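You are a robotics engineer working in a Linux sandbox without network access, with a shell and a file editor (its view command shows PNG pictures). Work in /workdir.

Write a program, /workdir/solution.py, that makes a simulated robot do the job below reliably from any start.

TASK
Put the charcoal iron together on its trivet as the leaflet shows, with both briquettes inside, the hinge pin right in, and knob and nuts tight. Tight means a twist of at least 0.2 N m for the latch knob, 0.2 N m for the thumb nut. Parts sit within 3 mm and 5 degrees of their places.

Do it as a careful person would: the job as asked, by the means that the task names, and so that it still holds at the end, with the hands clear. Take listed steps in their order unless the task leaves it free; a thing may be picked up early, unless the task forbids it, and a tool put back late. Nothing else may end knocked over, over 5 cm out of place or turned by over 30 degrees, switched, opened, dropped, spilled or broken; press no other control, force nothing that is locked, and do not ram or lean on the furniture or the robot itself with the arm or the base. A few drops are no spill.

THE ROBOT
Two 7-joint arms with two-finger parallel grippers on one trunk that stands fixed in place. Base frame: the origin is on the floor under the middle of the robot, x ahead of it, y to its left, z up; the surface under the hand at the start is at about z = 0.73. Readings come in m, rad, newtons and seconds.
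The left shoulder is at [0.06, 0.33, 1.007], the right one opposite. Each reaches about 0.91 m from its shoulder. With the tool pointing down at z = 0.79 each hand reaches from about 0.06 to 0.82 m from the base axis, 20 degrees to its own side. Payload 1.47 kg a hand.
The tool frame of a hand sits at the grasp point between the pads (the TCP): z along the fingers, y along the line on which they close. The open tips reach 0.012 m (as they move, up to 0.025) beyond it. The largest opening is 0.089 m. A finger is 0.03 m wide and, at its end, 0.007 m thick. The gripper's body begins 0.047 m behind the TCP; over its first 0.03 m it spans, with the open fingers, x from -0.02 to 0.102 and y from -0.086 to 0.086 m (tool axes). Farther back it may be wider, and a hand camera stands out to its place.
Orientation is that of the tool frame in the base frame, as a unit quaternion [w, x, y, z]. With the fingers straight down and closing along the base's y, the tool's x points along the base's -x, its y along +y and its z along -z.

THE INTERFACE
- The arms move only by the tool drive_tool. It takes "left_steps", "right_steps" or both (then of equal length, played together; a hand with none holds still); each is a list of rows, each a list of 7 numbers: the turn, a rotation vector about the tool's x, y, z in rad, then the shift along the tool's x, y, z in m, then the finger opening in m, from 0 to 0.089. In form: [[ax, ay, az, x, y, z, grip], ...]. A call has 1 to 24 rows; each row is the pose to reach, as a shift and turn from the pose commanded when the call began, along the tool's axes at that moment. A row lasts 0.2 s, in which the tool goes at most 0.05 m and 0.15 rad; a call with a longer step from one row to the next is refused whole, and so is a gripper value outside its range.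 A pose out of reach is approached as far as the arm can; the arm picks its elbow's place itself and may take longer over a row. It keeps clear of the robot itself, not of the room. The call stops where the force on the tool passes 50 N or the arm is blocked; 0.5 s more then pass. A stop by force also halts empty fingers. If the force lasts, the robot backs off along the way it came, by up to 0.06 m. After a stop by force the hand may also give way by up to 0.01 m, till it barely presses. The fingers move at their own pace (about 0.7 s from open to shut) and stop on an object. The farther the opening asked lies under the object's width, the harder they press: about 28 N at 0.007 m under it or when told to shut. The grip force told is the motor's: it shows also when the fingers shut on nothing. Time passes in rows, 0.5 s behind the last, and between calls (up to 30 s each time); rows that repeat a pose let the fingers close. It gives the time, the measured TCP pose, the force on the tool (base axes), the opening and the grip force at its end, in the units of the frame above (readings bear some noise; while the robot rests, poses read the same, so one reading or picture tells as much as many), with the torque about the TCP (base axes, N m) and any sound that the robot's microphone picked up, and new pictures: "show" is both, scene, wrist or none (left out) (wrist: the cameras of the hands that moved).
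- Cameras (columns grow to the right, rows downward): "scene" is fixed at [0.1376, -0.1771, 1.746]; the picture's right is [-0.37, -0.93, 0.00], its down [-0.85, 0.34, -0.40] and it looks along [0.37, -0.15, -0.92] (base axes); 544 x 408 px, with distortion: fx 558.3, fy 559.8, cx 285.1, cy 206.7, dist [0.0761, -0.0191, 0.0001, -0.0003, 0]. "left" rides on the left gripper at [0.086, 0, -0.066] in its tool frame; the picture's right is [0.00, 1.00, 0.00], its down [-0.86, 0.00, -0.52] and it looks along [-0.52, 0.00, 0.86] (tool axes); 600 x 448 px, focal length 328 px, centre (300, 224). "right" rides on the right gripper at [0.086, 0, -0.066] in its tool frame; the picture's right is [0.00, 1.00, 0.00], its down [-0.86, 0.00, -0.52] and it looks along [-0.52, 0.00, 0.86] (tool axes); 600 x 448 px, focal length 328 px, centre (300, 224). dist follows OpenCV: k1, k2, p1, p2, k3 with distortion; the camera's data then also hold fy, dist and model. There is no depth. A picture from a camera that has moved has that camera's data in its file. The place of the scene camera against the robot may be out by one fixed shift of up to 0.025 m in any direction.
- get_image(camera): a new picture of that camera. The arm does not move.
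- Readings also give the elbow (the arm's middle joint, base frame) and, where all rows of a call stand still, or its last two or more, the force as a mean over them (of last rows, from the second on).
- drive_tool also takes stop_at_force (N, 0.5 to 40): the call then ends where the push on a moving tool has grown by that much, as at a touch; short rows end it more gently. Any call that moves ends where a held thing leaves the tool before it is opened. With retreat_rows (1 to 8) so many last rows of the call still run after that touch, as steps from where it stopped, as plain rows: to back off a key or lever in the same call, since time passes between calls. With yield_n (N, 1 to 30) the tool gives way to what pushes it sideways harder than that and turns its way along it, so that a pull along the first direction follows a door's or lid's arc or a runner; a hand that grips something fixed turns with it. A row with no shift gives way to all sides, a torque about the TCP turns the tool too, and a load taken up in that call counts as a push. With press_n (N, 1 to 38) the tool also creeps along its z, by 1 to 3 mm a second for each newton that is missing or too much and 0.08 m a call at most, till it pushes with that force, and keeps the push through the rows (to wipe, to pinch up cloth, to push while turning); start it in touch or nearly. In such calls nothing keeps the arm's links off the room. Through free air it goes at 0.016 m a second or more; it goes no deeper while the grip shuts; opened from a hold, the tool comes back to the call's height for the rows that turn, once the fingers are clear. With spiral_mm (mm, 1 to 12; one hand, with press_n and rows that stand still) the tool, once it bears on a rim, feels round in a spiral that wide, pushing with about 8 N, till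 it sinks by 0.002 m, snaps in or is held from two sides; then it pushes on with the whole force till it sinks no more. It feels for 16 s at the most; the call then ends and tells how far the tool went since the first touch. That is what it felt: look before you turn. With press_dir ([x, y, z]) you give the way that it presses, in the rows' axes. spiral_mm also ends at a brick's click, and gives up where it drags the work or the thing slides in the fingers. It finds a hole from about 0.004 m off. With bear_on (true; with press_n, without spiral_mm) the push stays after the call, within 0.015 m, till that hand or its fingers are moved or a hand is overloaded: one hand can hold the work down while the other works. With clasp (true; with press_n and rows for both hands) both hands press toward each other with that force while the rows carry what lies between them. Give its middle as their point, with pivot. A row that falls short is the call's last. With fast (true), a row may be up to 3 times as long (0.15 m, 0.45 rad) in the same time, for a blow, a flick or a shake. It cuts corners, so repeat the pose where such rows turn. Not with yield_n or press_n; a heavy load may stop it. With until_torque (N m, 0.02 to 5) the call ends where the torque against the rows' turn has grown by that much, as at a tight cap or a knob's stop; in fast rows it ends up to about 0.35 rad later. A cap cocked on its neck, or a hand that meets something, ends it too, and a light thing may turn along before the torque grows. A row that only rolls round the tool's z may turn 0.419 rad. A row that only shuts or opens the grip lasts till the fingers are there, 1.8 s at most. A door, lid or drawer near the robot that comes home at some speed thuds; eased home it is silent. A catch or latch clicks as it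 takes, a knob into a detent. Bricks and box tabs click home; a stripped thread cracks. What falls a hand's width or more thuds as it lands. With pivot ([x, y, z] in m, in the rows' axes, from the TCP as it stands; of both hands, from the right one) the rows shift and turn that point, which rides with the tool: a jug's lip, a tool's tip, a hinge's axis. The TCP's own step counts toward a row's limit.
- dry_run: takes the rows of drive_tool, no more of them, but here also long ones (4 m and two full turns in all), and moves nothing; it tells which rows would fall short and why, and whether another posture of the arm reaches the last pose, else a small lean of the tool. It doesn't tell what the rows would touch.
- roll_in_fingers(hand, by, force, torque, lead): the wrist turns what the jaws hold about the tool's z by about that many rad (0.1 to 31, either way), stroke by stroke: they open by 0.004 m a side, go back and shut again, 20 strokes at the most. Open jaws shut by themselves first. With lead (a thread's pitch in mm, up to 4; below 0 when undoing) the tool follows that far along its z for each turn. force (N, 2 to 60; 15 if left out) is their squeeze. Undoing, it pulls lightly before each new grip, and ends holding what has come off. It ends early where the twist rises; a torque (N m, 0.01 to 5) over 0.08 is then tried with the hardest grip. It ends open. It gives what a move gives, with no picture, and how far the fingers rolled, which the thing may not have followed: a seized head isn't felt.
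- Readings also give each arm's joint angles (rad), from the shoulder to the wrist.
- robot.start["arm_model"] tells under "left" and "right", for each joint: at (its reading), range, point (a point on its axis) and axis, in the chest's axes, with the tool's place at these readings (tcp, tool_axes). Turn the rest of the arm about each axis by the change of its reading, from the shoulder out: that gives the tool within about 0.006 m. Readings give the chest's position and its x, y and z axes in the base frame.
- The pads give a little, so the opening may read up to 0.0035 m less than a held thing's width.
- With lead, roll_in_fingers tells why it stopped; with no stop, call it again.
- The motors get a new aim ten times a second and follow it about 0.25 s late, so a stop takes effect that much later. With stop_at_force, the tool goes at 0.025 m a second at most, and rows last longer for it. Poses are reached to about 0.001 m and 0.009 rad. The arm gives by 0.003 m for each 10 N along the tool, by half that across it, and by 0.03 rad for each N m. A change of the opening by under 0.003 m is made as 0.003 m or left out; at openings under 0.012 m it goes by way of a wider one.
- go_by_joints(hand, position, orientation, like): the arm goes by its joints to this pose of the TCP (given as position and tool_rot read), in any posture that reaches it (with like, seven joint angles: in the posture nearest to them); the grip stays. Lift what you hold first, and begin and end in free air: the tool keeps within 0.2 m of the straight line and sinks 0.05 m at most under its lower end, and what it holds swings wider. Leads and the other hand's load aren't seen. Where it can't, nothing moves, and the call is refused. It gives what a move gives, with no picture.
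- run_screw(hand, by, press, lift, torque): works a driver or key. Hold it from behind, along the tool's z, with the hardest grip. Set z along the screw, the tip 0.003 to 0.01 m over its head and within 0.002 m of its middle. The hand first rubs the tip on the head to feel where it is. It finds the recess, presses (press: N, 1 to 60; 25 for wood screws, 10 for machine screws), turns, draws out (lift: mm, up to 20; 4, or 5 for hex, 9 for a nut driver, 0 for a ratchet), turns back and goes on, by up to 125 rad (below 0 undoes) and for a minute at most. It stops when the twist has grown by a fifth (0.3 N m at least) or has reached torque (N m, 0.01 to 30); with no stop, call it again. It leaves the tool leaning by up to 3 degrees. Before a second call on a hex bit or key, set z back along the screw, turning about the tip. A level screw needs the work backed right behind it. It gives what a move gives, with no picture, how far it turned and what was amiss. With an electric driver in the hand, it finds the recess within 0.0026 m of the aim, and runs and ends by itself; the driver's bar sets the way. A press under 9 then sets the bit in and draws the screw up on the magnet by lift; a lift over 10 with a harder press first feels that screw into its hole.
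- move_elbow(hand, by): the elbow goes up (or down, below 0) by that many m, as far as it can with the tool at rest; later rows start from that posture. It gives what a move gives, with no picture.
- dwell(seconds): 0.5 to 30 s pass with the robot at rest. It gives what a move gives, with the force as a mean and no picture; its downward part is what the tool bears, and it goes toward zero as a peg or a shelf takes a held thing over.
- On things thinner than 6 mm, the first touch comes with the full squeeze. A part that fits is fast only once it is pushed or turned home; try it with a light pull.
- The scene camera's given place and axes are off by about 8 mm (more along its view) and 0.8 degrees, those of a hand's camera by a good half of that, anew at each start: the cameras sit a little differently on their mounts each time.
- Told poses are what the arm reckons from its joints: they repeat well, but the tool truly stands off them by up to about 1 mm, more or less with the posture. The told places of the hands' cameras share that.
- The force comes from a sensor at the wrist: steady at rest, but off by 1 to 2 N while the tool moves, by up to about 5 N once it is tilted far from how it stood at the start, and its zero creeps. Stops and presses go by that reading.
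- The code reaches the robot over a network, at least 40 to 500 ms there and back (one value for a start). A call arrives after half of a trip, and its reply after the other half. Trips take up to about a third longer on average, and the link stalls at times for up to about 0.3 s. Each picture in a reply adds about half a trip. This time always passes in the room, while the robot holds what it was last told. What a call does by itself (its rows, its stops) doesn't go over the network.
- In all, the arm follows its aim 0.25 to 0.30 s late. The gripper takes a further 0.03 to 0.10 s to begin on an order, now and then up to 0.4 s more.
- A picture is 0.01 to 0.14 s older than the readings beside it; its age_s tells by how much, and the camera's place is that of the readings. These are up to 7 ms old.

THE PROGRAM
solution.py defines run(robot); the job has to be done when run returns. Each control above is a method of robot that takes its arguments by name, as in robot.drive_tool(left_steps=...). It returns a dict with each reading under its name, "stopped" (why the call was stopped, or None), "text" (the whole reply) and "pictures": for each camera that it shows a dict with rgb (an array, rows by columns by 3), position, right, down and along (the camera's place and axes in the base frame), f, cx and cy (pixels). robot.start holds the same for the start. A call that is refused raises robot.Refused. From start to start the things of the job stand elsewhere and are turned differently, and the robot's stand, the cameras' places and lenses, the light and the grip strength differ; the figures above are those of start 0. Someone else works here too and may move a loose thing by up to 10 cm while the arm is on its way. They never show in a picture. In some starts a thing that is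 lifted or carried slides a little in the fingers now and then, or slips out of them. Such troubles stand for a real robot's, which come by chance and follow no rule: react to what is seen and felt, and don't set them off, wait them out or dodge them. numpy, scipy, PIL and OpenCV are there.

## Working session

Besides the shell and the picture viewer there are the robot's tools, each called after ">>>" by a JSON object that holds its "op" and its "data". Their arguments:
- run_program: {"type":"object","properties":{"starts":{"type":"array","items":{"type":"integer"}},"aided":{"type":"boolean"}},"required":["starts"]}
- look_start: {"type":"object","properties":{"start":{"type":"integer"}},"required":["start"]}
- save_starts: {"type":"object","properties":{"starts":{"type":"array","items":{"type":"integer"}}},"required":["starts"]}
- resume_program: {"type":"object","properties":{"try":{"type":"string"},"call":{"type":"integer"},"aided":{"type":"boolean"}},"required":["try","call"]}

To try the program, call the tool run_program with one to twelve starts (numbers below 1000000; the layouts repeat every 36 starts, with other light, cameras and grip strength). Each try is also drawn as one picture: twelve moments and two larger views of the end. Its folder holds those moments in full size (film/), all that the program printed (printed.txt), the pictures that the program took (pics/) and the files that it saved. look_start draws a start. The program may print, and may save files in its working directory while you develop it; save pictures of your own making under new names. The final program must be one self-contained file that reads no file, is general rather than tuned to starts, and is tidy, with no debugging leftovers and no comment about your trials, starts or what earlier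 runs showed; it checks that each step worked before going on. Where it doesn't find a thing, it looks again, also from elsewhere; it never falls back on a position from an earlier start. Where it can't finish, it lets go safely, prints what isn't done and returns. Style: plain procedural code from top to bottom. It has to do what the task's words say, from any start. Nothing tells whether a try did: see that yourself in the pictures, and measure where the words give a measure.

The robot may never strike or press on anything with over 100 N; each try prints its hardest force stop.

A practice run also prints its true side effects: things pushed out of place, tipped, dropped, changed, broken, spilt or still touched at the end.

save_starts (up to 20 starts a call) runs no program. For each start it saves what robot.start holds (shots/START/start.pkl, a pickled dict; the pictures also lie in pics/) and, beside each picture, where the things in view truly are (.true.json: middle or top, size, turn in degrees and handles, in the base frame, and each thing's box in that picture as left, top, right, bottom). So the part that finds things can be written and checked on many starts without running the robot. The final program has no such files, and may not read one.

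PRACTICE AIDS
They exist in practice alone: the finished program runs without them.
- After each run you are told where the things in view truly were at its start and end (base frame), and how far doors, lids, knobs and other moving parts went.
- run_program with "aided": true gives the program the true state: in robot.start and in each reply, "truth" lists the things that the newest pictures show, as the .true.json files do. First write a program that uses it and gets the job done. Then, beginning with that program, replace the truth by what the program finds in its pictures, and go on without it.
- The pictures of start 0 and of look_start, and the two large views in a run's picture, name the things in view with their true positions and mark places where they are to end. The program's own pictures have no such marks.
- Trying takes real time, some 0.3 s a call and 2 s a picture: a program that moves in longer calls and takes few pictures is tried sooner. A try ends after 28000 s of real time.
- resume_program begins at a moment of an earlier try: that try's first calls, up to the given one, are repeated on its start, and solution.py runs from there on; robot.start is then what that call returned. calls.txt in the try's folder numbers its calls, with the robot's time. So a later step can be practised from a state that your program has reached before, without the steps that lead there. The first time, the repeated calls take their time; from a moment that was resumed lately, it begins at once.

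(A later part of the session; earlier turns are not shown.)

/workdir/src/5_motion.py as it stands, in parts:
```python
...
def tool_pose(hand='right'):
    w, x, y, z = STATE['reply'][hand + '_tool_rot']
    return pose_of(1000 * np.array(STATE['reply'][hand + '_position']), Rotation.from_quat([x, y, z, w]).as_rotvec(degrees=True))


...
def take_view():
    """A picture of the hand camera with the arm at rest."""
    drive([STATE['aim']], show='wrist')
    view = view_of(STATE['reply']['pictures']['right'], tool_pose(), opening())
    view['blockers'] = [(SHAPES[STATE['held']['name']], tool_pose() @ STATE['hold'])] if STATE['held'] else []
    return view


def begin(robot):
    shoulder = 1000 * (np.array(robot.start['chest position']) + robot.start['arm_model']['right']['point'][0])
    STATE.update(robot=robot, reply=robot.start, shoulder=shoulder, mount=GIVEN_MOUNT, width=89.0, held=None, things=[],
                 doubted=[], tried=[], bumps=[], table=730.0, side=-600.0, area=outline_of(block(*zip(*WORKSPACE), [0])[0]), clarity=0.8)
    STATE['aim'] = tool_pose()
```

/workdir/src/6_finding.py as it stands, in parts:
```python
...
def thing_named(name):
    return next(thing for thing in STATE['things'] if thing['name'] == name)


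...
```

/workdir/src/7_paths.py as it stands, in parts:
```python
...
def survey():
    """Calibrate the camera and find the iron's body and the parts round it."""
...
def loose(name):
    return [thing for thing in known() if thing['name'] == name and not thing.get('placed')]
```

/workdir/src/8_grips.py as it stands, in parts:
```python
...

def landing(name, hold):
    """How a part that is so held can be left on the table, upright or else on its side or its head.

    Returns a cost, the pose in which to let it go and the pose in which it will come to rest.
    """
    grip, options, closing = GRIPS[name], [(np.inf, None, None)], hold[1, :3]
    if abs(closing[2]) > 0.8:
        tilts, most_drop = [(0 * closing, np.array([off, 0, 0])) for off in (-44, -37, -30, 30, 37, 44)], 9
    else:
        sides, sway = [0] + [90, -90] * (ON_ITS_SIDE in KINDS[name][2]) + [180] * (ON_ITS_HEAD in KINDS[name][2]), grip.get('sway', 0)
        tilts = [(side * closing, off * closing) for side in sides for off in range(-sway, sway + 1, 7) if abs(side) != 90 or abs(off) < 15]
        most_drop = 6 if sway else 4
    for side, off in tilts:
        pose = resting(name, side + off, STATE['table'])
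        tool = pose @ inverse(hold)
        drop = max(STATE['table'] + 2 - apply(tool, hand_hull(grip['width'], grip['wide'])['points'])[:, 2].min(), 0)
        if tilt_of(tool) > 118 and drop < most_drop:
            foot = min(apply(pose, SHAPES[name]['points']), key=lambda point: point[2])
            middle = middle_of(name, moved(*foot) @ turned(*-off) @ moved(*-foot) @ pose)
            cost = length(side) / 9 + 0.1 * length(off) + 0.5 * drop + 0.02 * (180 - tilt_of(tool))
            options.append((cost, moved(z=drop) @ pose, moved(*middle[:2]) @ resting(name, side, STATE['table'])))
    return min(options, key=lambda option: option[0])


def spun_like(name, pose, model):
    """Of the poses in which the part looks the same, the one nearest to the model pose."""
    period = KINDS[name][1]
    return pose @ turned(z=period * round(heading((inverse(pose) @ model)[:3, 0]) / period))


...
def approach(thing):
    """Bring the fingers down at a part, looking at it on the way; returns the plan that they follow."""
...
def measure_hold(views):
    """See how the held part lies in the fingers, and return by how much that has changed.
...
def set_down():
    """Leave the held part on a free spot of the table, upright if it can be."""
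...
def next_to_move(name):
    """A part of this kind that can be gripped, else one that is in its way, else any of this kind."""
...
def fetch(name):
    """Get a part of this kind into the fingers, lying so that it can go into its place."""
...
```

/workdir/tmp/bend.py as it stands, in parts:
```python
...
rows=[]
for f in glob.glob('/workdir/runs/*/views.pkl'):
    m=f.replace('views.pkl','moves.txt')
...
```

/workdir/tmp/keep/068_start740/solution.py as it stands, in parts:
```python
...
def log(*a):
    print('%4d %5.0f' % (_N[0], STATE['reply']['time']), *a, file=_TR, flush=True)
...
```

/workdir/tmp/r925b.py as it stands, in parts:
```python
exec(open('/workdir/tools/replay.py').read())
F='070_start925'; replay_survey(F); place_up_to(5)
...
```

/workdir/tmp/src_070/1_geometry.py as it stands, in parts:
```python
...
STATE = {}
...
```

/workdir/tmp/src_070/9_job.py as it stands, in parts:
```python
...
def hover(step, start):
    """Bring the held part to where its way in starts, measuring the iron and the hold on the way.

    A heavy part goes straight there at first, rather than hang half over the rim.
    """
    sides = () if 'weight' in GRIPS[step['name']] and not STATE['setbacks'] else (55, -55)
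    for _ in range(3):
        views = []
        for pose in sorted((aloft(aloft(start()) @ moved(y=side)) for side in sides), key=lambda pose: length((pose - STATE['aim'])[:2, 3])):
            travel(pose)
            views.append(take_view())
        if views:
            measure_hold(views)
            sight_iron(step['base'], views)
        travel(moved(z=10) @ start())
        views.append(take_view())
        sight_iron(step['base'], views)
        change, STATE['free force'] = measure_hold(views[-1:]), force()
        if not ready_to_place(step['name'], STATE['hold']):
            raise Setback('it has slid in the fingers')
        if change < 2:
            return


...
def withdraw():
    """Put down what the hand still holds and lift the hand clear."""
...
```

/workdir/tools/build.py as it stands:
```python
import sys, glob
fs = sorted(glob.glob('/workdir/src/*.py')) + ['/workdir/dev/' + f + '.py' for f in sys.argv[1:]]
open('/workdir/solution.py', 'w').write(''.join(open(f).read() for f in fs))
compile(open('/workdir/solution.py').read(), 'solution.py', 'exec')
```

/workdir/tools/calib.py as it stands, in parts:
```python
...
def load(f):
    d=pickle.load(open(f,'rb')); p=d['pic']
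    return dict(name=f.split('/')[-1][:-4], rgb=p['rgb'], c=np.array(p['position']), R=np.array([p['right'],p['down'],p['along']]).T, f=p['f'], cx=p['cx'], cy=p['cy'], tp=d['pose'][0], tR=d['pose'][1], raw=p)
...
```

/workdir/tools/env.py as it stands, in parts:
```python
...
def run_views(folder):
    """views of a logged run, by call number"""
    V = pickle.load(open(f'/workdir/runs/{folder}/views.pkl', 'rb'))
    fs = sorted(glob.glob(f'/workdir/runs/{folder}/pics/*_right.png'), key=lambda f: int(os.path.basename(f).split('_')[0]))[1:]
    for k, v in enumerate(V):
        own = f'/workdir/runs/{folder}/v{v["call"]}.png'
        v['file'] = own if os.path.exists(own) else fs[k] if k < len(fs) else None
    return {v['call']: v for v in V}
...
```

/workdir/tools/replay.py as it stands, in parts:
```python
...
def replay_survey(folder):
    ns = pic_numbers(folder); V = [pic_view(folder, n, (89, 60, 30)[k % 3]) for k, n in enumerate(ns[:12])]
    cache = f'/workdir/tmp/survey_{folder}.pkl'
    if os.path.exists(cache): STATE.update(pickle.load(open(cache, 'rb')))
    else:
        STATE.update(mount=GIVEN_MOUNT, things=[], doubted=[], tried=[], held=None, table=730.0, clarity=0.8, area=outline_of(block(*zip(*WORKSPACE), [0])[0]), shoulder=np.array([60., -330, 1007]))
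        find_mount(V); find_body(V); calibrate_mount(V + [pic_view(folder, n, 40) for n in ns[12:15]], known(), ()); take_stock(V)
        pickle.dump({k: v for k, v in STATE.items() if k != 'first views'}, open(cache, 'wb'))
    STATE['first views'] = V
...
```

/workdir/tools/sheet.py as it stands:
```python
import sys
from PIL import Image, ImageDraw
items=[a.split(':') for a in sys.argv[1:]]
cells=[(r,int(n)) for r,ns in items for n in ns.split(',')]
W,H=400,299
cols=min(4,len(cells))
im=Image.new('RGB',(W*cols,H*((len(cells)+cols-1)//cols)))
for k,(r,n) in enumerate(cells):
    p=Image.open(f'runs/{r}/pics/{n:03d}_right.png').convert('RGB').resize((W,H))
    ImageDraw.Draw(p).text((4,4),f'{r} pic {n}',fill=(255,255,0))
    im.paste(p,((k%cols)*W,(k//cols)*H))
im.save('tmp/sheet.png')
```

```bash
cd /workdir; export OMP_NUM_THREADS=1; cat > tmp/mkslide.py <<'E'
exec(open('/workdir/tools/replay.py').read())
replay_survey('074_start14')
v=run_views('074_start14')[95]
S={k:x for k,x in STATE.items() if k!='first views'}
S.update(things=v['things'],mount=v['mount'],hold=v['hold'],gripped=v['hold'],pinch=24,width=0,bumps=[],held=None)
for t in S['things']: print(t['name'],t['pose'][:3,3],t.get('lost'),t.get('placed'))
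S['first views']=STATE['first views']
pickle.dump(S,open('/workdir/tmp/slide_state.pkl','wb')); print(v['hold'])
E
python3 tmp/mkslide.py
cat > dev/topple.py <<'E'

import random, inspect
_R = random.Random(os.getpid() + int(time.time()))
_PICKS = [0]
_pick2 = pick_up
def pick_up(thing, plan):
    _PICKS[0] += 1
    _pick2(thing, plan)
_SRC = open('/workdir/src/8_grips.py').read()
_SRC = _SRC[_SRC.index('def landing'):_SRC.index('def spun_like')].replace('def landing', 'def _landing').replace('for side in sides', 'for side in _SIDES')
exec(_SRC)
def _topple(name, sides):
    global landing, cheapest, ready_to_place, _SIDES
    L, C, Y = landing, cheapest, ready_to_place
    _SIDES = sides
    try:
        landing, ready_to_place = _landing, lambda *a: False
        thing = next_to_move(name); plan = approach(thing); pick_up(thing, plan); measure_hold([take_view()])
        cheapest = lambda options, further: C([(c + 12 * _R.random(), o) for c, o in options], further)
        set_down(); return True
    except (Setback, KeyError) as e: log('topple', e)
    finally: landing, cheapest, ready_to_place = L, C, Y
def _rounds(names):
    first = loose('nut')[0]; first['placed'] = True
    for k, name in enumerate(names):
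        ok = _topple(name, (90, -90)); log('#### toppled', ok)
        if name == 'nut' and k % 2: ok = _topple(name, (180,)); log('#### turned over', ok)
        _PICKS[0] = 0; notes = []
        for _ in range(6):
            try: fetch(name); break
            except Setback as e: notes.append(str(e))
        print(name, ok, 'picks', _PICKS[0], 'held' if STATE['held'] else 'NOT HELD', notes); log('#### fetched', name, _PICKS[0])
        pickle.dump(_V, open('views.pkl', 'wb'))
        try: STATE['held'] and set_down()
        except Setback as e: print('put', e)
    withdraw()
def run(robot):
    begin(robot); survey(); STATE['setbacks'] = 0
    _rounds(['knob'] * 4 + ['nut'] * 4)
E
cat > dev/slide.py <<'E'

def run(robot):
    """continue from a state in which the knob hangs by its ball"""
    begin(robot); STATE.update(pickle.load(open('/workdir/tmp/slide_state.pkl', 'rb')))
    STATE['aim'] = tool_pose(); STATE['setbacks'] = 0
    STATE['held'] = thing_named('knob')
    for _ in range(4):
        try: fetch('knob'); print('fetched'); break
        except Setback as e: print(e)
    set_down()
    for t in STATE['things']: t.pop('placed', 0)
    _rounds(['knob'] * 3 + ['nut'] * 2)
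E
python3 tools/build.py log topple slide
```

```text
body [ 460.09 -205.07  745.33] None None
trivet [ 460.09 -205.07  745.33] None None
handle [ 534.97 -624.38  728.77] None None
grate [529.43 -87.04 728.46] None None
board [ 465.23 -514.81  728.4 ] None None
lid [ 582.84 -200.76  728.19] None None
pin [ 473.39 -569.86  744.24] None None
nut [ 437.19 -443.14  736.53] None True
pillar [ 341.65 -541.03  728.29] None None
nut [ 571.9  -461.41  728.59] None None
briquette [ 331.81 -113.54  728.44] None None
pillar [ 284.04 -390.37  728.34] None None
briquette [357.73 -18.43 728.67] None None
knob [ 574.89 -564.77  728.28] False None
[[ 0.87  0.5  -0.    0.01]
 [ 0.5  -0.87  0.    0.  ]
 [-0.   -0.   -1.   28.22]
 [ 0.    0.    0.    1.  ]]
```

>>> {"op": "resume_program", "data": {"try": "074_start14", "call": 115, "aided": true}}

```text
start 14: the program ran to its end; ended at 1731 s after 560 calls; force stops 0; side effects: none; picture: runs/075_start14/film.png
truly, at the start (base frame, m): fire grate middle [0.529, -0.087, 0.754], turned -165.0 degrees; charcoal briquette middle [0.358, -0.018, 0.748], turned 61.0 degrees; charcoal briquette middle [0.332, -0.113, 0.748], turned 152.0 degrees; iron lid middle [0.582, -0.29, 0.783], turned -91.0 degrees; hinge pin middle [0.487, -0.57, 0.746], turned -90.0 degrees; handle pillar middle [0.285, -0.39, 0.758], turned 41.0 degrees; handle pillar middle [0.342, -0.541, 0.758], turned -3.0 degrees; wooden handle middle [0.535, -0.625, 0.743], turned -9.0 degrees; latch knob middle [0.42, -0.495, 0.753], turned -112.0 degrees; thumb nut middle [0.437, -0.443, 0.745], turned 1.0 degrees; thumb nut middle [0.572, -0.462, 0.737], turned 110.0 degrees; charcoal iron body middle [0.46, -0.293, 0.791], turned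 -90.0 degrees; pressure screw middle [0.505, 0.065, 0.767], turned -90.0 degrees; wing nut middle [0.435, 0.095, 0.749], turned -90.0 degrees; spacer tube middle [0.58, 0.05, 0.764], turned -90.0 degrees; crank middle [0.322, 0.13, 0.741], turned 0.0 degrees
truly, at the end (base frame, m): fire grate middle [0.529, -0.087, 0.754], turned -165.0 degrees; charcoal briquette middle [0.359, -0.023, 0.748], turned 61.0 degrees; charcoal briquette middle [0.332, -0.113, 0.748], turned 152.0 degrees; iron lid middle [0.582, -0.29, 0.783], turned -91.0 degrees; hinge pin middle [0.487, -0.57, 0.746], turned -90.0 degrees; handle pillar middle [0.285, -0.39, 0.758], turned 41.0 degrees; handle pillar middle [0.342, -0.541, 0.758], turned -3.0 degrees; wooden handle middle [0.535, -0.625, 0.743], turned -9.0 degrees; latch knob middle [0.401, -0.074, 0.745], turned 90.0 degrees; thumb nut middle [0.437, -0.443, 0.745], turned 1.0 degrees; thumb nut middle [0.401, -0.148, 0.737], turned -2.0 degrees; charcoal iron body middle [0.46, -0.293, 0.791], turned -90.0 degrees; pressure screw middle [0.505, 0.065, 0.767], turned -90.0 degrees; upper roller middle [0.324, 0.44, 0.759], turned 180.0 degrees; lower roller middle [0.404, 0.425, 0.759], turned 180.0 degrees; wing nut middle [0.435, 0.095, 0.749], turned -90.0 degrees
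it has slid in the fingers
fetched
knob True picks 3 held ["it isn't where it was"]
knob True picks 2 held []
knob True picks 3 held ["it isn't where it was"]
nut None picks 2 held []
nut True picks 2 held []
```

```bash
cd /workdir; cp tmp/final_070.py solution.py; grep -E "####|plan_grip|SETBACK|ASTRAY|RESTORED|reconsider|STOPPED|search ->|measure_hold|topple|feel" runs/075_start14/trace.txt | sed -E 's/ +/ /g; s/dy[-0-9.]* //; s/ side -?0.0//' | cut -c1-150 | head -130
```

```text
 3 258 measure_hold -> [-4.3 -0. 46.3] lean -10.2 s0.51 err [ 0. 0.1 -1.3] truetilt 2
 8 273 feel -> 6.8 F [-0.5 0.5 0. ]
 11 278 plan_grip -> knob tool [400.7 -73.7 756.3] y210.0 t0.0 w40 hold [ 0. 0. 27.9] lean 0.0
 16 287 reconsider -> [400.7 -75. 728.5] y-0.3 t0.0 s0.93 err [-0.3 -0. -1. ] truetilt 0
 23 307 measure_hold -> [ 0.2 -0. 27.6] lean -0.4 s0.76 err [-0.4 -0.3 -0.9] truetilt 0
 28 320 feel -> 6.6 F [-0.2 0.1 0.5]
 31 324 plan_grip -> knob tool [411. -79.6 757.8] y150.0 t16.0 w40 hold [-3.2 0. 31.5] lean 16.0
 36 344 reconsider -> [399.6 -72.9 728.4] y1.2 t0.0 s0.92 err [-1.4 0.1 -1.1] truetilt 0
 43 363 measure_hold -> [-4.5 0.1 32.9] lean 15.5 side -0.1 s0.81 err [-1.3 0.4 -2.3] truetilt 0
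 49 380 feel -> 5.4 F [-0.6 -0.6 2.3]
 52 384 #### toppled True
 52 384 plan_grip -> knob tool [ 319.6 -288.5 758.1] y120.2 t55.0 w40 hold [-0.3 -0. 28.1] lean 35.0
 55 390 sight SETBACK it isn't where it was
 96 486 search -> knob [ 315.6 -301.4 748.4] y-58.4 t123.3 s0.65 err [ 0.3 0.1 -2.1] truetilt 123 lacking: 
 96 486 plan_grip -> knob tool [ 320. -290.5 764.5] y273.1 t38.5 w40 hold [ 1. -0. 19.9] lean -90.0
 103 529 reconsider -> [ 314.8 -303.8 748.7] y-60.8 t124.1 s0.73 err [-0.2 -2.3 -2. ] truetilt 123
 110 549 measure_hold -> [ 1.1 -0.1 20.2] lean -89.4 s0.66 err [-0.3 -2.6 -1.3] truetilt 122
 116 566 feel -> 5.4 F [-0.1 0.3 0.8]
 119 571 plan_grip -> knob tool [396.5 -91.4 758.1] y120.0 t55.0 w40 hold [-0.3 0. 28.1] lean 35.0
 128 591 reconsider -> [ 406.3 -112. 741.2] y31.6 t88.5 s0.62 err [ 0.5 -0.6 -1.4] truetilt 90
 128 591 plan_grip -> knob tool [400.2 -91.1 762.7] y120.5 t54.7 w40 hold [-5.3 0. 30.1] lean 35.0
 134 609 reconsider -> [ 405.4 -111.7 741.6] y32.7 t86.3 s0.64 err [-0.1 -0.2 -0.3] truetilt 90
 141 631 measure_hold -> [-6.5 0.2 30.3] lean 35.6 s0.43 err [ 0.4 -1.3 -2.1] truetilt 90
 148 649 feel -> 5.8 F [0.1 1. 0.2]
 151 653 plan_grip -> knob tool [405.8 -76.6 756.3] y180.0 t0.0 w40 hold [ 0. -0. 27.9] lean 0.0
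 157 664 reconsider -> [408.3 -78.6 728.3] y91.7 t0.0 s0.90 err [-0.7 -0.6 -1.2] truetilt 0
 164 683 measure_hold -> [ 0.1 0. 27. ] lean -1.9 s0.83 err [ 0.5 0.7 -0.6] truetilt 0
 164 683 #### fetched knob 3
 169 697 feel -> 6.8 F [-0.4 -0.1 0.6]
 172 702 plan_grip -> knob tool [411. -79.6 757.8] y150.0 t16.0 w40 hold [-3.2 -0. 31.5] lean 16.0
 177 721 reconsider -> [398.8 -73.6 728.3] y120.0 t0.0 s0.87 err [-1.2 0.4 -1.2] truetilt 0
 184 740 measure_hold -> [-3.8 0. 32.1] lean 15.8 s0.64 err [-0.8 0.1 -1.1] truetilt 0
 190 756 feel -> 6.6 F [-0.1 -0.8 2.4]
 193 761 #### toppled True
 193 761 plan_grip -> knob tool [ 325.7 -313.5 757. ] y90.0 t55.0 w40 hold [-0.3 0. 26.1] lean 35.0
 199 773 reconsider -> [ 323.7 -324.3 746.9] y-21.3 t119.6 s0.42 err [-0.4 -0.8 -2.7] truetilt 123
 199 773 plan_grip -> knob tool [ 326.3 -299.8 758.2] y84.9 t59.6 w40 hold [ 2.7 -0. 26.9] lean 60.0
 207 792 reconsider -> [ 323.9 -324.3 747.3] y-35.8 t120.6 s0.57 err [-0.4 -1. -2.6] truetilt 123
 207 792 plan_grip -> knob tool [ 321.6 -302. 762.4] y91.3 t61.1 w40 hold [-2.3 0. 26.9] lean 60.0
 214 814 reconsider -> [ 323.9 -324.3 747.2] y-36.2 t119.8 s0.55 err [-0.4 -0.9 -2.5] truetilt 123
 221 837 measure_hold -> [-2. 0. 26.9] lean 60.4 side -0.2 s0.60 err [ 0.1 -0.9 -1.2] truetilt 122
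 228 857 feel -> 5.3 F [ 0.3 1.9 -1. ]
 231 861 plan_grip -> knob tool [407.5 -77.6 756.3] y210.0 t0.0 w40 hold [ 0. -0. 27.9] lean 0.0
 237 873 reconsider -> [415.3 -76.7 728.7] y118.6 t0.0 s0.88 err [ 0.3 0.3 -0.8] truetilt 0
 237 873 plan_grip -> knob tool [415.3 -76.7 756.6] y208.6 t0.0 w40 hold [ 0. -0. 27.9] lean 0.0
 242 887 reconsider -> [415.1 -76.7 728.6] y118.7 t0.0 s0.92 err [ 0.1 0.3 -0.9] truetilt 0
 249 910 measure_hold -> [ 0.4 0. 28.1] lean -0.6 s0.81 err [-0.1 -0.2 -1.2] truetilt 0
 249 910 #### fetched knob 2
 254 923 feel -> 6.2 F [-0.8 0.1 0.2]
 257 928 plan_grip -> knob tool [411. -79.6 757.8] y150.0 t16.0 w40 hold [-3.2 -0. 31.5] lean 16.0
 262 947 reconsider -> [399.1 -73.5 728.4] y122.1 t0.0 s0.95 err [-0.9 0.5 -1.1] truetilt 0
 269 966 measure_hold -> [-3. 0.1 32.2] lean 15.8 s0.79 err [-1.1 0.7 -1.1] truetilt 0
 275 983 feel -> 6.2 F [-0.9 -0.9 1.6]
 278 987 #### toppled True
 278 987 plan_grip -> knob tool [ 345.6 -314.8 757. ] y120.0 t55.0 w40 hold [-0.3 0. 26.1] lean 35.0
 281 993 sight SETBACK it isn't where it was
 323 1090 search -> knob [ 341.2 -326.3 748.6] y-58.6 t123.7 s0.66 err [-0.4 0. -2. ] truetilt 123 lacking: 
 323 1090 plan_grip -> knob tool [ 336.2 -318.5 763.9] y291.3 t34.6 w40 hold [ 1. -0. 17.9] lean -90.0
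 331 1134 reconsider -> [ 342.2 -328.3 748.1] y-55.5 t122.4 s0.71 err [ 0.9 -1.7 -2.2] truetilt 123
 338 1153 measure_hold -> [ 0.9 -0.2 18. ] lean -90.1 s0.67 err [ 0.5 -1.6 -1.2] truetilt 121
 344 1170 feel -> 6.6 F [-0.4 0.1 0.2]
 347 1175 plan_grip -> knob tool [395.7 -90. 757.5] y120.0 t55.0 w40 hold [-0.3 0. 30.1] lean 35.0
 355 1194 reconsider -> [ 409.4 -110.4 740.6] y-160.8 t88.3 s0.61 err [ 0.5 -1.1 -1.9] truetilt 90
 355 1194 plan_grip -> knob tool [402.8 -93.6 760.3] y120.9 t53.7 w40 hold [-5.3 0. 26.1] lean 35.0
 361 1211 reconsider -> [ 409.2 -110.5 740.6] y-164.3 t87.9 s0.62 err [ 0.4 -1.1 -1.8] truetilt 90
 369 1235 measure_hold -> [-5.7 -0. 27.2] lean 39.7 side 0.2 s0.50 err [ 0.2 -0.9 -2.9] truetilt 90
 376 1252 feel -> 5.7 F [-0.2 0.5 0.1]
 379 1257 plan_grip -> knob tool [408.6 -73.7 756.3] y210.0 t0.0 w40 hold [ 0. 0. 27.9] lean 0.0
 384 1266 reconsider -> [405.7 -75.2 728.4] y-174.1 t0.0 s0.94 err [-0.3 -0.2 -1.1] truetilt 0
 384 1266 plan_grip -> knob tool [405.7 -75.2 756.3] y215.9 t0.0 w40 hold [ 0. 0. 27.9] lean 0.0
 389 1280 reconsider -> [405.7 -75.1 728.3] y-174.2 t0.0 s0.94 err [-0.3 -0.1 -1.2] truetilt 0
 396 1303 measure_hold -> [ 0.8 -0. 27.6] lean -0.5 s0.79 err [-0.2 0.2 -0.8] truetilt 0
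 396 1303 #### fetched knob 3
 401 1316 feel -> 6.7 F [-0.5 -0.2 0.2]
 404 1320 plan_grip -> nut tool [ 573.7 -473.3 757.9] y98.4 t16.0 w40 hold [-3.5 -0. 31.5] lean 16.0
 418 1374 measure_hold -> [-4.1 -0.1 32.1] lean 15.9 s0.92 err [ 0. 0.5 -1.7] truetilt 1
 424 1391 feel -> 7.5 F [ 0.6 -0.4 1.8]
 427 1395 #### toppled True
 427 1395 plan_grip -> NONE
 427 1395 plan_grip -> NONE
 427 1395 plan_grip -> NONE
 435 1414 reconsider -> [ 577.4 -575.3 741.1] y165.7 t90.0 s0.69 err [ 0.1 0.5 -1.9] truetilt 90
 439 1427 topple 'hold'
 439 1427 #### turned over None
 439 1427 plan_grip -> nut tool [ 583.6 -555.3 756.9] y74.7 t54.7 w40 hold [-0.8 0. 26.2] lean 35.0
 448 1447 reconsider -> [ 577.4 -576.8 741.3] y166.7 t91.4 s0.62 err [ 0.2 -1.1 -1.8] truetilt 90
 455 1464 measure_hold -> [-1.5 0.3 26.5] lean 34.1 s1.13 err [-0.7 -1.4 -1.8] truetilt 90
 462 1482 feel -> 4.9 F [ 0. 0.7 -0.7]
 465 1487 plan_grip -> nut tool [ 576.9 -452.8 756.3] y105.0 t0.0 w40 hold [ 0. 0. 27.9] lean 0.0
 470 1498 reconsider -> [ 577.7 -454.3 728.7] y150.0 t0.0 s1.31 err [-0.3 0.7 -1.3] truetilt 0
 477 1516 measure_hold -> [ 0.3 0.1 28.1] lean 0.6 s1.00 err [ 0. 0.4 -1.9] truetilt 1
 477 1516 #### fetched nut 2
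 482 1530 feel -> 6.1 F [-0.1 0.5 0. ]
 485 1534 plan_grip -> nut tool [ 531.8 -409.1 757.7] y120.0 t16.0 w40 hold [-3.5 0. 31.5] lean 16.0
 490 1564 reconsider -> [ 526.1 -398.5 728.7] y179.6 t0.0 s1.36 err [ 0.1 0.5 -1.3] truetilt 0
 497 1582 measure_hold -> [-3.5 0. 31.7] lean 15.9 s0.84 err [-0.7 0.1 -1.3] truetilt 0
 503 1598 feel -> 7.5 F [-0.5 -0.2 1.6]
 506 1602 #### toppled True
 506 1602 plan_grip -> nut tool [ 342.2 -283.8 756.8] y120.0 t55.0 w40 hold [-0.8 -0. 26.2] lean 35.0
 512 1616 reconsider -> [ 356.3 -300.4 741.3] y-152.2 t91.1 s0.79 err [ 1.1 -1.2 -1.8] truetilt 90
 512 1616 plan_grip -> nut tool [ 346.5 -281.5 756.7] y117.2 t56.1 w40 hold [-0.8 -0. 26.2] lean 35.0
 518 1632 reconsider -> [ 356.3 -300.5 741.2] y-152.4 t90.9 s0.83 err [ 1.1 -1.3 -1.9] truetilt 90
 525 1652 measure_hold -> [ 0.2 -0. 24.5] lean 33.9 side 0.5 s1.15 err [ 0.8 -1.2 -0.4] truetilt 90
 534 1674 feel -> 6.1 F [0.1 0.1 0.2]
 537 1678 plan_grip -> nut tool [ 400.8 -144.4 756.3] y270.0 t0.0 w40 hold [ 0. 0. 27.9] lean 0.0
 542 1689 reconsider -> [ 402.1 -143.2 728.6] y-29.7 t0.0 s1.26 err [ 0.1 -0.2 -1.4] truetilt 0
 549 1707 measure_hold -> [ 0.5 0.1 27.4] lean 0.9 s0.97 err [ 0.3 0.1 -1. ] truetilt 0
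 549 1707 #### fetched nut 2
 554 1722 feel -> 6.2 F [-0.1 -0.1 0.1]
```

```bash
cd /workdir; python3 tools/build.py; cp solution.py tmp/final_076.py; rm -rf tmp/src_076; cp -r src tmp/src_076; md5sum solution.py; grep -nE "open\(|pickle|dev hook|truth" solution.py; python3 -c "import solution; print('imports', len(open('solution.py').readlines()), 'lines')"; rm -rf __pycache__
```

```text
ade117ed71d8c6f5e6bba697f81fdd10  solution.py
imports 1790 lines
```

>>> {"op": "run_program", "data": {"starts": [900,904,906,908,997]}}

```text
start 900: the program ran to its end; ended at 1151 s after 645 calls; force stops 0; side effects: none; picture: runs/076_start900/film.png
truly, at the start (base frame, m): fire grate middle [0.538, -0.07, 0.754], turned 160.0 degrees; charcoal briquette middle [0.38, -0.081, 0.748], turned -132.0 degrees; charcoal briquette middle [0.334, -0.291, 0.748], turned 91.0 degrees; iron lid middle [0.591, -0.316, 0.783], turned 87.0 degrees; hinge pin middle [0.487, -0.57, 0.746], turned -90.0 degrees; handle pillar middle [0.383, -0.324, 0.758], turned 15.0 degrees; handle pillar middle [0.345, -0.422, 0.758], turned 32.0 degrees; wooden handle middle [0.314, -0.525, 0.743], turned 111.0 degrees; latch knob middle [0.579, -0.607, 0.745], turned -10.0 degrees; thumb nut middle [0.607, -0.468, 0.737], turned 101.0 degrees; thumb nut middle [0.625, -0.519, 0.737], turned 146.0 degrees; pressure screw middle [0.505, 0.065, 0.767], turned -90.0 degrees; spacer tube middle [0.58, 0.05, 0.764], turned -90.0 degrees; wing nut middle [0.435, 0.095, 0.749], turned -90.0 degrees; charcoal iron body middle [0.46, -0.293, 0.791], turned -90.0 degrees; spacer tube middle [0.58, 0.1, 0.764], turned -90.0 degrees
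truly, at the end (base frame, m): fire grate middle [0.459, -0.285, 0.783], turned -90.0 degrees; charcoal briquette middle [0.46, -0.319, 0.788], turned 150.0 degrees; iron lid middle [0.46, -0.292, 0.866], turned -90.0 degrees; hinge pin middle [0.452, -0.194, 0.822], turned -90.0 degrees; handle pillar middle [0.46, -0.33, 0.852], turned -6.0 degrees; handle pillar middle [0.46, -0.229, 0.852], turned 46.0 degrees; wooden handle middle [0.46, -0.279, 0.893], turned 90.0 degrees; latch knob middle [0.459, -0.376, 0.839], turned -129.0 degrees; thumb nut middle [0.46, -0.229, 0.913], turned -124.0 degrees; thumb nut middle [0.46, -0.329, 0.913], turned -62.0 degrees; charcoal iron body middle [0.459, -0.293, 0.791], turned -90.0 degrees; upper roller middle [0.324, 0.44, 0.759], turned 180.0 degrees; lower roller middle [0.404, 0.425, 0.759], turned 180.0 degrees; wing nut middle [0.435, 0.18, 0.749], turned -90.0 degrees; thick washer middle [0.515, 0.195, 0.749], turned -90.0 degrees; crank middle [0.322, 0.13, 0.741], turned 0.0 degrees
done

start 904: the program ran to its end; ended at 1346 s after 743 calls; force stops 0; side effects: none; picture: runs/076_start904/film.png
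truly, at the start (base frame, m): fire grate middle [0.559, -0.011, 0.754], turned 179.0 degrees; charcoal briquette middle [0.385, 0.076, 0.748], turned 61.0 degrees; charcoal briquette middle [0.411, -0.14, 0.748], turned -23.0 degrees; iron lid middle [0.661, -0.421, 0.783], turned -97.0 degrees; hinge pin middle [0.538, -0.52, 0.746], turned -90.0 degrees; handle pillar middle [0.372, -0.44, 0.758], turned 11.0 degrees; handle pillar middle [0.676, -0.141, 0.758], turned -170.0 degrees; wooden handle middle [0.387, -0.268, 0.743], turned 112.0 degrees; latch knob middle [0.451, -0.552, 0.747], turned 62.0 degrees; thumb nut middle [0.452, -0.376, 0.737], turned -90.0 degrees; thumb nut middle [0.518, -0.442, 0.745], turned -101.0 degrees; pressure screw middle [0.555, 0.115, 0.767], turned -90.0 degrees; wing nut middle [0.485, 0.145, 0.749], turned -90.0 degrees; charcoal iron body middle [0.51, -0.243, 0.791], turned -90.0 degrees; crank middle [0.372, 0.18, 0.741], turned 0.0 degrees; spacer tube middle [0.63, 0.1, 0.764], turned -90.0 degrees
truly, at the end (base frame, m): fire grate middle [0.51, -0.235, 0.783], turned -90.0 degrees; charcoal briquette middle [0.51, -0.268, 0.788], turned 29.0 degrees; charcoal briquette middle [0.51, -0.186, 0.788], turned -31.0 degrees; iron lid middle [0.51, -0.243, 0.866], turned -90.0 degrees; hinge pin middle [0.502, -0.144, 0.822], turned -90.0 degrees; handle pillar middle [0.51, -0.28, 0.852], turned 7.0 degrees; handle pillar middle [0.511, -0.18, 0.852], turned 79.0 degrees; wooden handle middle [0.511, -0.23, 0.893], turned 89.0 degrees; latch knob middle [0.509, -0.326, 0.839], turned 49.0 degrees; thumb nut middle [0.51, -0.18, 0.913], turned 10.0 degrees; thumb nut middle [0.51, -0.28, 0.913], turned -53.0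 degrees; charcoal iron body middle [0.51, -0.243, 0.791], turned -90.0 degrees; lower roller middle [0.454, 0.476, 0.759], turned -180.0 degrees; wing nut middle [0.485, 0.23, 0.749], turned -90.0 degrees; crank middle [0.372, 0.18, 0.741], turned 0.0 degrees; thick washer middle [0.565, 0.245, 0.749], turned -90.0 degrees
knob: it isn't where it was
pillar: it slipped out of the fingers
done

start 906: the program ran to its end; ended at 2844 s after 1189 calls; force stops 0; side effects: none; picture: runs/076_start906/film.png
truly, at the start (base frame, m): fire grate middle [0.452, -0.066, 0.754], turned -90.0 degrees; charcoal briquette middle [0.32, -0.042, 0.748], turned 178.0 degrees; charcoal briquette middle [0.313, -0.178, 0.748], turned 134.0 degrees; iron lid middle [0.592, -0.328, 0.783], turned -84.0 degrees; hinge pin middle [0.488, -0.57, 0.746], turned -90.0 degrees; handle pillar middle [0.341, -0.279, 0.758], turned 48.0 degrees; handle pillar middle [0.365, -0.372, 0.758], turned 72.0 degrees; wooden handle middle [0.298, -0.386, 0.743], turned -104.0 degrees; latch knob middle [0.405, -0.536, 0.753], turned 37.0 degrees; thumb nut middle [0.422, -0.434, 0.742], turned -69.0 degrees; thumb nut middle [0.458, -0.505, 0.745], turned 165.0 degrees; pressure screw middle [0.505, 0.065, 0.767], turned -90.0 degrees; spacer tube middle [0.58, 0.05, 0.764], turned -90.0 degrees; wing nut middle [0.435, 0.095, 0.749], turned -90.0 degrees; charcoal iron body middle [0.46, -0.293, 0.791], turned -90.0 degrees; spacer tube middle [0.58, 0.1, 0.764], turned -90.0 degrees
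truly, at the end (base frame, m): fire grate middle [0.461, -0.285, 0.783], turned -90.0 degrees; iron lid middle [0.461, -0.292, 0.866], turned -90.0 degrees; hinge pin middle [0.452, -0.194, 0.822], turned -90.0 degrees; handle pillar middle [0.46, -0.23, 0.852], turned 20.0 degrees; handle pillar middle [0.46, -0.33, 0.852], turned 112.0 degrees; wooden handle middle [0.461, -0.28, 0.893], turned 90.0 degrees; latch knob middle [0.459, -0.376, 0.839], turned -11.0 degrees; thumb nut middle [0.443, -0.063, 0.743], turned -120.0 degrees; thumb nut middle [0.461, -0.23, 0.913], turned -132.0 degrees; charcoal iron body middle [0.46, -0.292, 0.791], turned -90.0 degrees; pressure screw middle [0.505, 0.065, 0.767], turned -90.0 degrees; spacer tube middle [0.58, 0.05, 0.764], turned -90.0 degrees; upper roller middle [0.324, 0.44, 0.759], turned -180.0 degrees; lower roller middle [0.404, 0.426, 0.759], turned -180.0 degrees; wing nut middle [0.435, 0.095, 0.749], turned -90.0 degrees; spacer tube middle [0.58, 0.1, 0.764], turned -90.0 degrees
nut: what lies there is something else
nut: what lies there is something else
nut: what lies there is something else
nut: it isn't where it was
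nut: it isn't where it was
nut: it isn't where it was
nut: it isn't where it was
nut: the hand met something on its way down
nut: it isn't where it was
nut: what lies there is something else
nut: what lies there is something else
nut: it isn't where it was
not done: nut

start 908: the program ran to its end; ended at 1241 s after 673 calls; force stops 0; side effects: none; picture: runs/076_start908/film.png
truly, at the start (base frame, m): fire grate middle [0.6, -0.112, 0.754], turned 172.0 degrees; charcoal briquette middle [0.353, 0.034, 0.748], turned 13.0 degrees; charcoal briquette middle [0.427, -0.122, 0.748], turned 60.0 degrees; iron lid middle [0.661, -0.355, 0.783], turned -86.0 degrees; hinge pin middle [0.538, -0.57, 0.746], turned -90.0 degrees; handle pillar middle [0.375, -0.325, 0.758], turned 23.0 degrees; handle pillar middle [0.348, -0.518, 0.758], turned 49.0 degrees; wooden handle middle [0.382, -0.599, 0.743], turned -145.0 degrees; latch knob middle [0.48, -0.497, 0.753], turned -102.0 degrees; thumb nut middle [0.463, -0.43, 0.739], turned -98.0 degrees; thumb nut middle [0.403, -0.47, 0.737], turned 176.0 degrees; charcoal iron body middle [0.51, -0.293, 0.791], turned -90.0 degrees; pressure screw middle [0.555, 0.065, 0.767], turned -90.0 degrees; wing nut middle [0.485, 0.095, 0.749], turned -90.0 degrees; crank middle [0.372, 0.13, 0.741], turned 0.0 degrees; spacer tube middle [0.63, 0.05, 0.764], turned -90.0 degrees
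truly, at the end (base frame, m): fire grate middle [0.51, -0.285, 0.783], turned -90.0 degrees; charcoal briquette middle [0.509, -0.317, 0.788], turned -30.0 degrees; charcoal briquette middle [0.509, -0.236, 0.788], turned -30.0 degrees; iron lid middle [0.51, -0.292, 0.866], turned -90.0 degrees; hinge pin middle [0.502, -0.194, 0.822], turned -90.0 degrees; handle pillar middle [0.511, -0.329, 0.852], turned 22.0 degrees; handle pillar middle [0.511, -0.23, 0.852], turned 67.0 degrees; wooden handle middle [0.511, -0.279, 0.893], turned 90.0 degrees; latch knob middle [0.509, -0.376, 0.839], turned 169.0 degrees; thumb nut middle [0.51, -0.33, 0.913], turned 90.0 degrees; thumb nut middle [0.51, -0.23, 0.913], turned -124.0 degrees; charcoal iron body middle [0.509, -0.292, 0.791], turned -90.0 degrees; lower roller middle [0.454, 0.426, 0.759], turned -180.0 degrees; leaflet middle [0.844, -0.193, 0.863], turned -87.0 degrees; wing nut middle [0.485, 0.18, 0.749], turned -90.0 degrees; crank middle [0.372, 0.13, 0.741], turned 0.0 degrees
grate: it slipped out of the fingers
nut: the hand met something
done

start 997: the program ran to its end; ended at 1376 s after 701 calls; force stops 0; side effects: none; picture: runs/076_start997/film.png
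truly, at the start (base frame, m): fire grate middle [0.557, -0.091, 0.754], turned -3.0 degrees; charcoal briquette middle [0.418, -0.041, 0.748], turned 34.0 degrees; charcoal briquette middle [0.389, -0.17, 0.748], turned 133.0 degrees; iron lid middle [0.657, -0.377, 0.783], turned 104.0 degrees; hinge pin middle [0.537, -0.57, 0.746], turned -90.0 degrees; handle pillar middle [0.375, -0.313, 0.758], turned 139.0 degrees; handle pillar middle [0.487, -0.62, 0.758], turned -74.0 degrees; wooden handle middle [0.341, -0.483, 0.743], turned -101.0 degrees; latch knob middle [0.411, -0.554, 0.741], turned 32.0 degrees; thumb nut middle [0.409, -0.413, 0.737], turned -36.0 degrees; thumb nut middle [0.413, -0.468, 0.737], turned 101.0 degrees; pressure screw middle [0.555, 0.065, 0.767], turned -90.0 degrees; wing nut middle [0.485, 0.095, 0.749], turned -90.0 degrees; spacer tube middle [0.63, 0.05, 0.764], turned -90.0 degrees; crank middle [0.372, 0.13, 0.741], turned 0.0 degrees; spacer tube middle [0.63, 0.1, 0.764], turned -90.0 degrees
truly, at the end (base frame, m): fire grate middle [0.51, -0.285, 0.783], turned -90.0 degrees; charcoal briquette middle [0.51, -0.237, 0.788], turned -30.0 degrees; charcoal briquette middle [0.509, -0.318, 0.788], turned 30.0 degrees; iron lid middle [0.509, -0.293, 0.866], turned -91.0 degrees; hinge pin middle [0.502, -0.194, 0.822], turned -90.0 degrees; handle pillar middle [0.51, -0.23, 0.852], turned 135.0 degrees; handle pillar middle [0.509, -0.33, 0.852], turned -157.0 degrees; wooden handle middle [0.51, -0.279, 0.893], turned 89.0 degrees; latch knob middle [0.509, -0.376, 0.839], turned -72.0 degrees; thumb nut middle [0.509, -0.33, 0.913], turned 21.0 degrees; thumb nut middle [0.51, -0.23, 0.913], turned 173.0 degrees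; charcoal iron body middle [0.509, -0.293, 0.791], turned -90.0 degrees; upper roller middle [0.374, 0.44, 0.759], turned 180.0 degrees; lower roller middle [0.454, 0.425, 0.759], turned 180.0 degrees; leaflet middle [0.858, -0.203, 0.863], turned -92.0 degrees; wing nut middle [0.485, 0.18, 0.749], turned -90.0 degrees
knob: the hand met something
done
```

```bash
cd /workdir; cp -r runs/076_start906 tmp/keep/; python3 - <<'E'
import glob,os,json
import numpy as np
fs=sorted(glob.glob('runs/076_start906/pics/*_right.json'),key=lambda f:int(os.path.basename(f).split('_')[0]))
out=[]
for f in fs:
    n=int(os.path.basename(f).split('_')[0]); d=json.load(open(f))
    if n>480: out.append('%d:%s'%(n,','.join('%.0f'%(1000*v) for v in d['position'])))
print(len(fs)); print(' '.join(out[:130]))
E
```

```text
357
559:373,-502,957 562:421,-512,930 565:420,-516,880 570:422,-521,859 586:369,37,959 590:371,-17,921 594:419,-138,1052 597:488,-138,1069 599:488,-59,1069 601:420,-59,1051 603:420,21,1052 605:487,21,1069 613:420,-497,1052 615:500,-497,1070 617:611,-496,1070 619:610,-347,1070 621:500,-348,1069 623:420,-348,1052 625:420,-197,1052 627:500,-197,1069 629:610,-197,1069 631:610,-47,1070 633:500,-47,1069 635:420,-47,1052 640:419,-427,1052 642:477,-427,1070 644:566,-426,1070 646:564,-277,1069 648:477,-277,1070 650:420,-277,1052 653:420,-127,1052 655:478,-127,1069 657:566,-127,1069 659:565,24,1069 661:477,23,1069 663:420,23,1051 669:515,-161,997 673:520,-108,918 678:420,-137,1051 680:485,-136,1070 682:485,-57,1070 684:420,-57,1052 686:421,23,1052 688:486,23,1070 693:419,-497,1052 695:501,-497,1069 697:610,-497,1070 699:610,-347,1070 701:500,-347,1069 703:420,-347,1052 706:419,-197,1051 708:500,-197,1069 710:610,-198,1070 712:610,-47,1070 714:500,-47,1069 716:420,-47,1052 721:420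,-428,1052 724:478,-427,1070 726:566,-427,1069 728:565,-277,1070 730:478,-278,1069 732:419,-276,1052 734:420,-126,1051 736:478,-127,1069 738:566,-128,1070 740:565,23,1070 742:478,23,1069 744:420,23,1052 747:424,108,957 751:441,165,890 756:522,-57,1070 758:630,-57,1069 760:630,-18,1069 762:521,-18,1069 764:521,23,1070 766:631,23,1069 770:419,-497,1052 772:500,-497,1069 774:610,-497,1069 777:610,-347,1069 779:501,-346,1069 781:420,-347,1052 783:420,-196,1052 785:500,-197,1069 787:611,-197,1069 789:610,-48,1069 791:500,-48,1069 793:419,-47,1052 796:462,-170,1136 799:432,-274,1057 801:519,-273,1069 803:518,-193,1069 805:432,-193,1058 807:432,-114,1057 809:518,-115,1068 813:420,-497,1052 816:500,-497,1069 818:612,-496,1069 820:610,-347,1070 822:500,-347,1069 824:420,-348,1051 827:419,-197,1051 829:501,-197,1069 831:610,-197,1070 833:610,-47,1070 835:500,-47,1070 837:420,-47,1051 841:419,-427,1051 844:478,-427,1070 846:566,-427,1069 848:565,-277,1069 851:477,-277,1069 853:419,-277,1051 855:420,-127,1051 857:478,-127,1070 859:566,-127,1070 861:565,23,1070 863:477,23,1069 865:420,22,1052 869:526,40,948 872:505,97,920 875:518,-57,1070 877:627,-56,1069 879:627,-17,1070 881:517,-17,1070 883:518,23,1069 885:628,22,1069 890:421,-497,1051 893:500,-497,1069 895:610,-496,1069
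```

View /workdir/runs/076_start906/film.png

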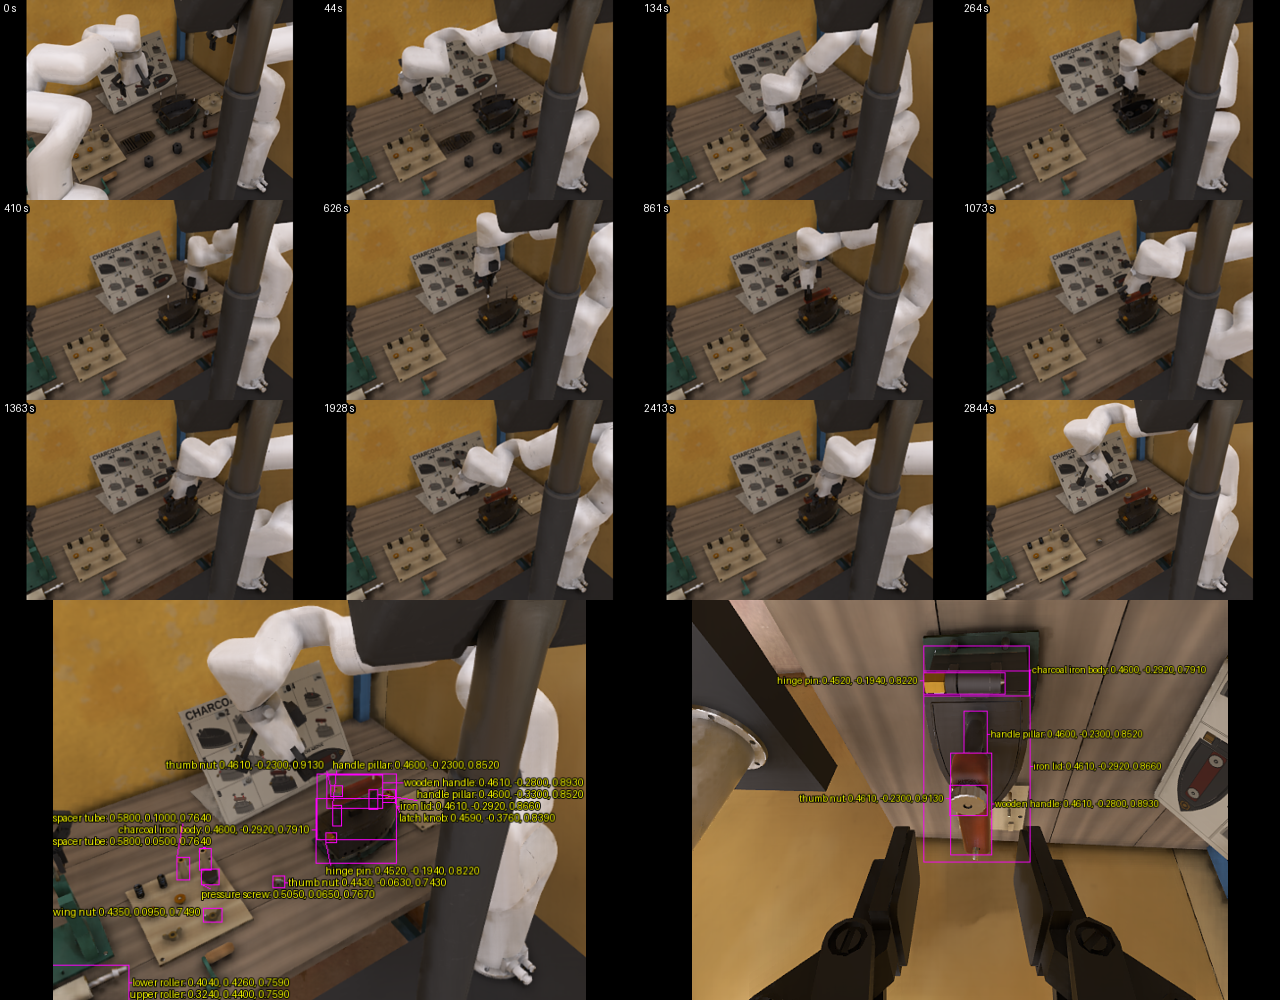

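```bash
cd /workdir; python3 tools/sheet.py 076_start906:559,562,565,570,586,590,599,669,673,751,872,796
```

```text
(no output)
```

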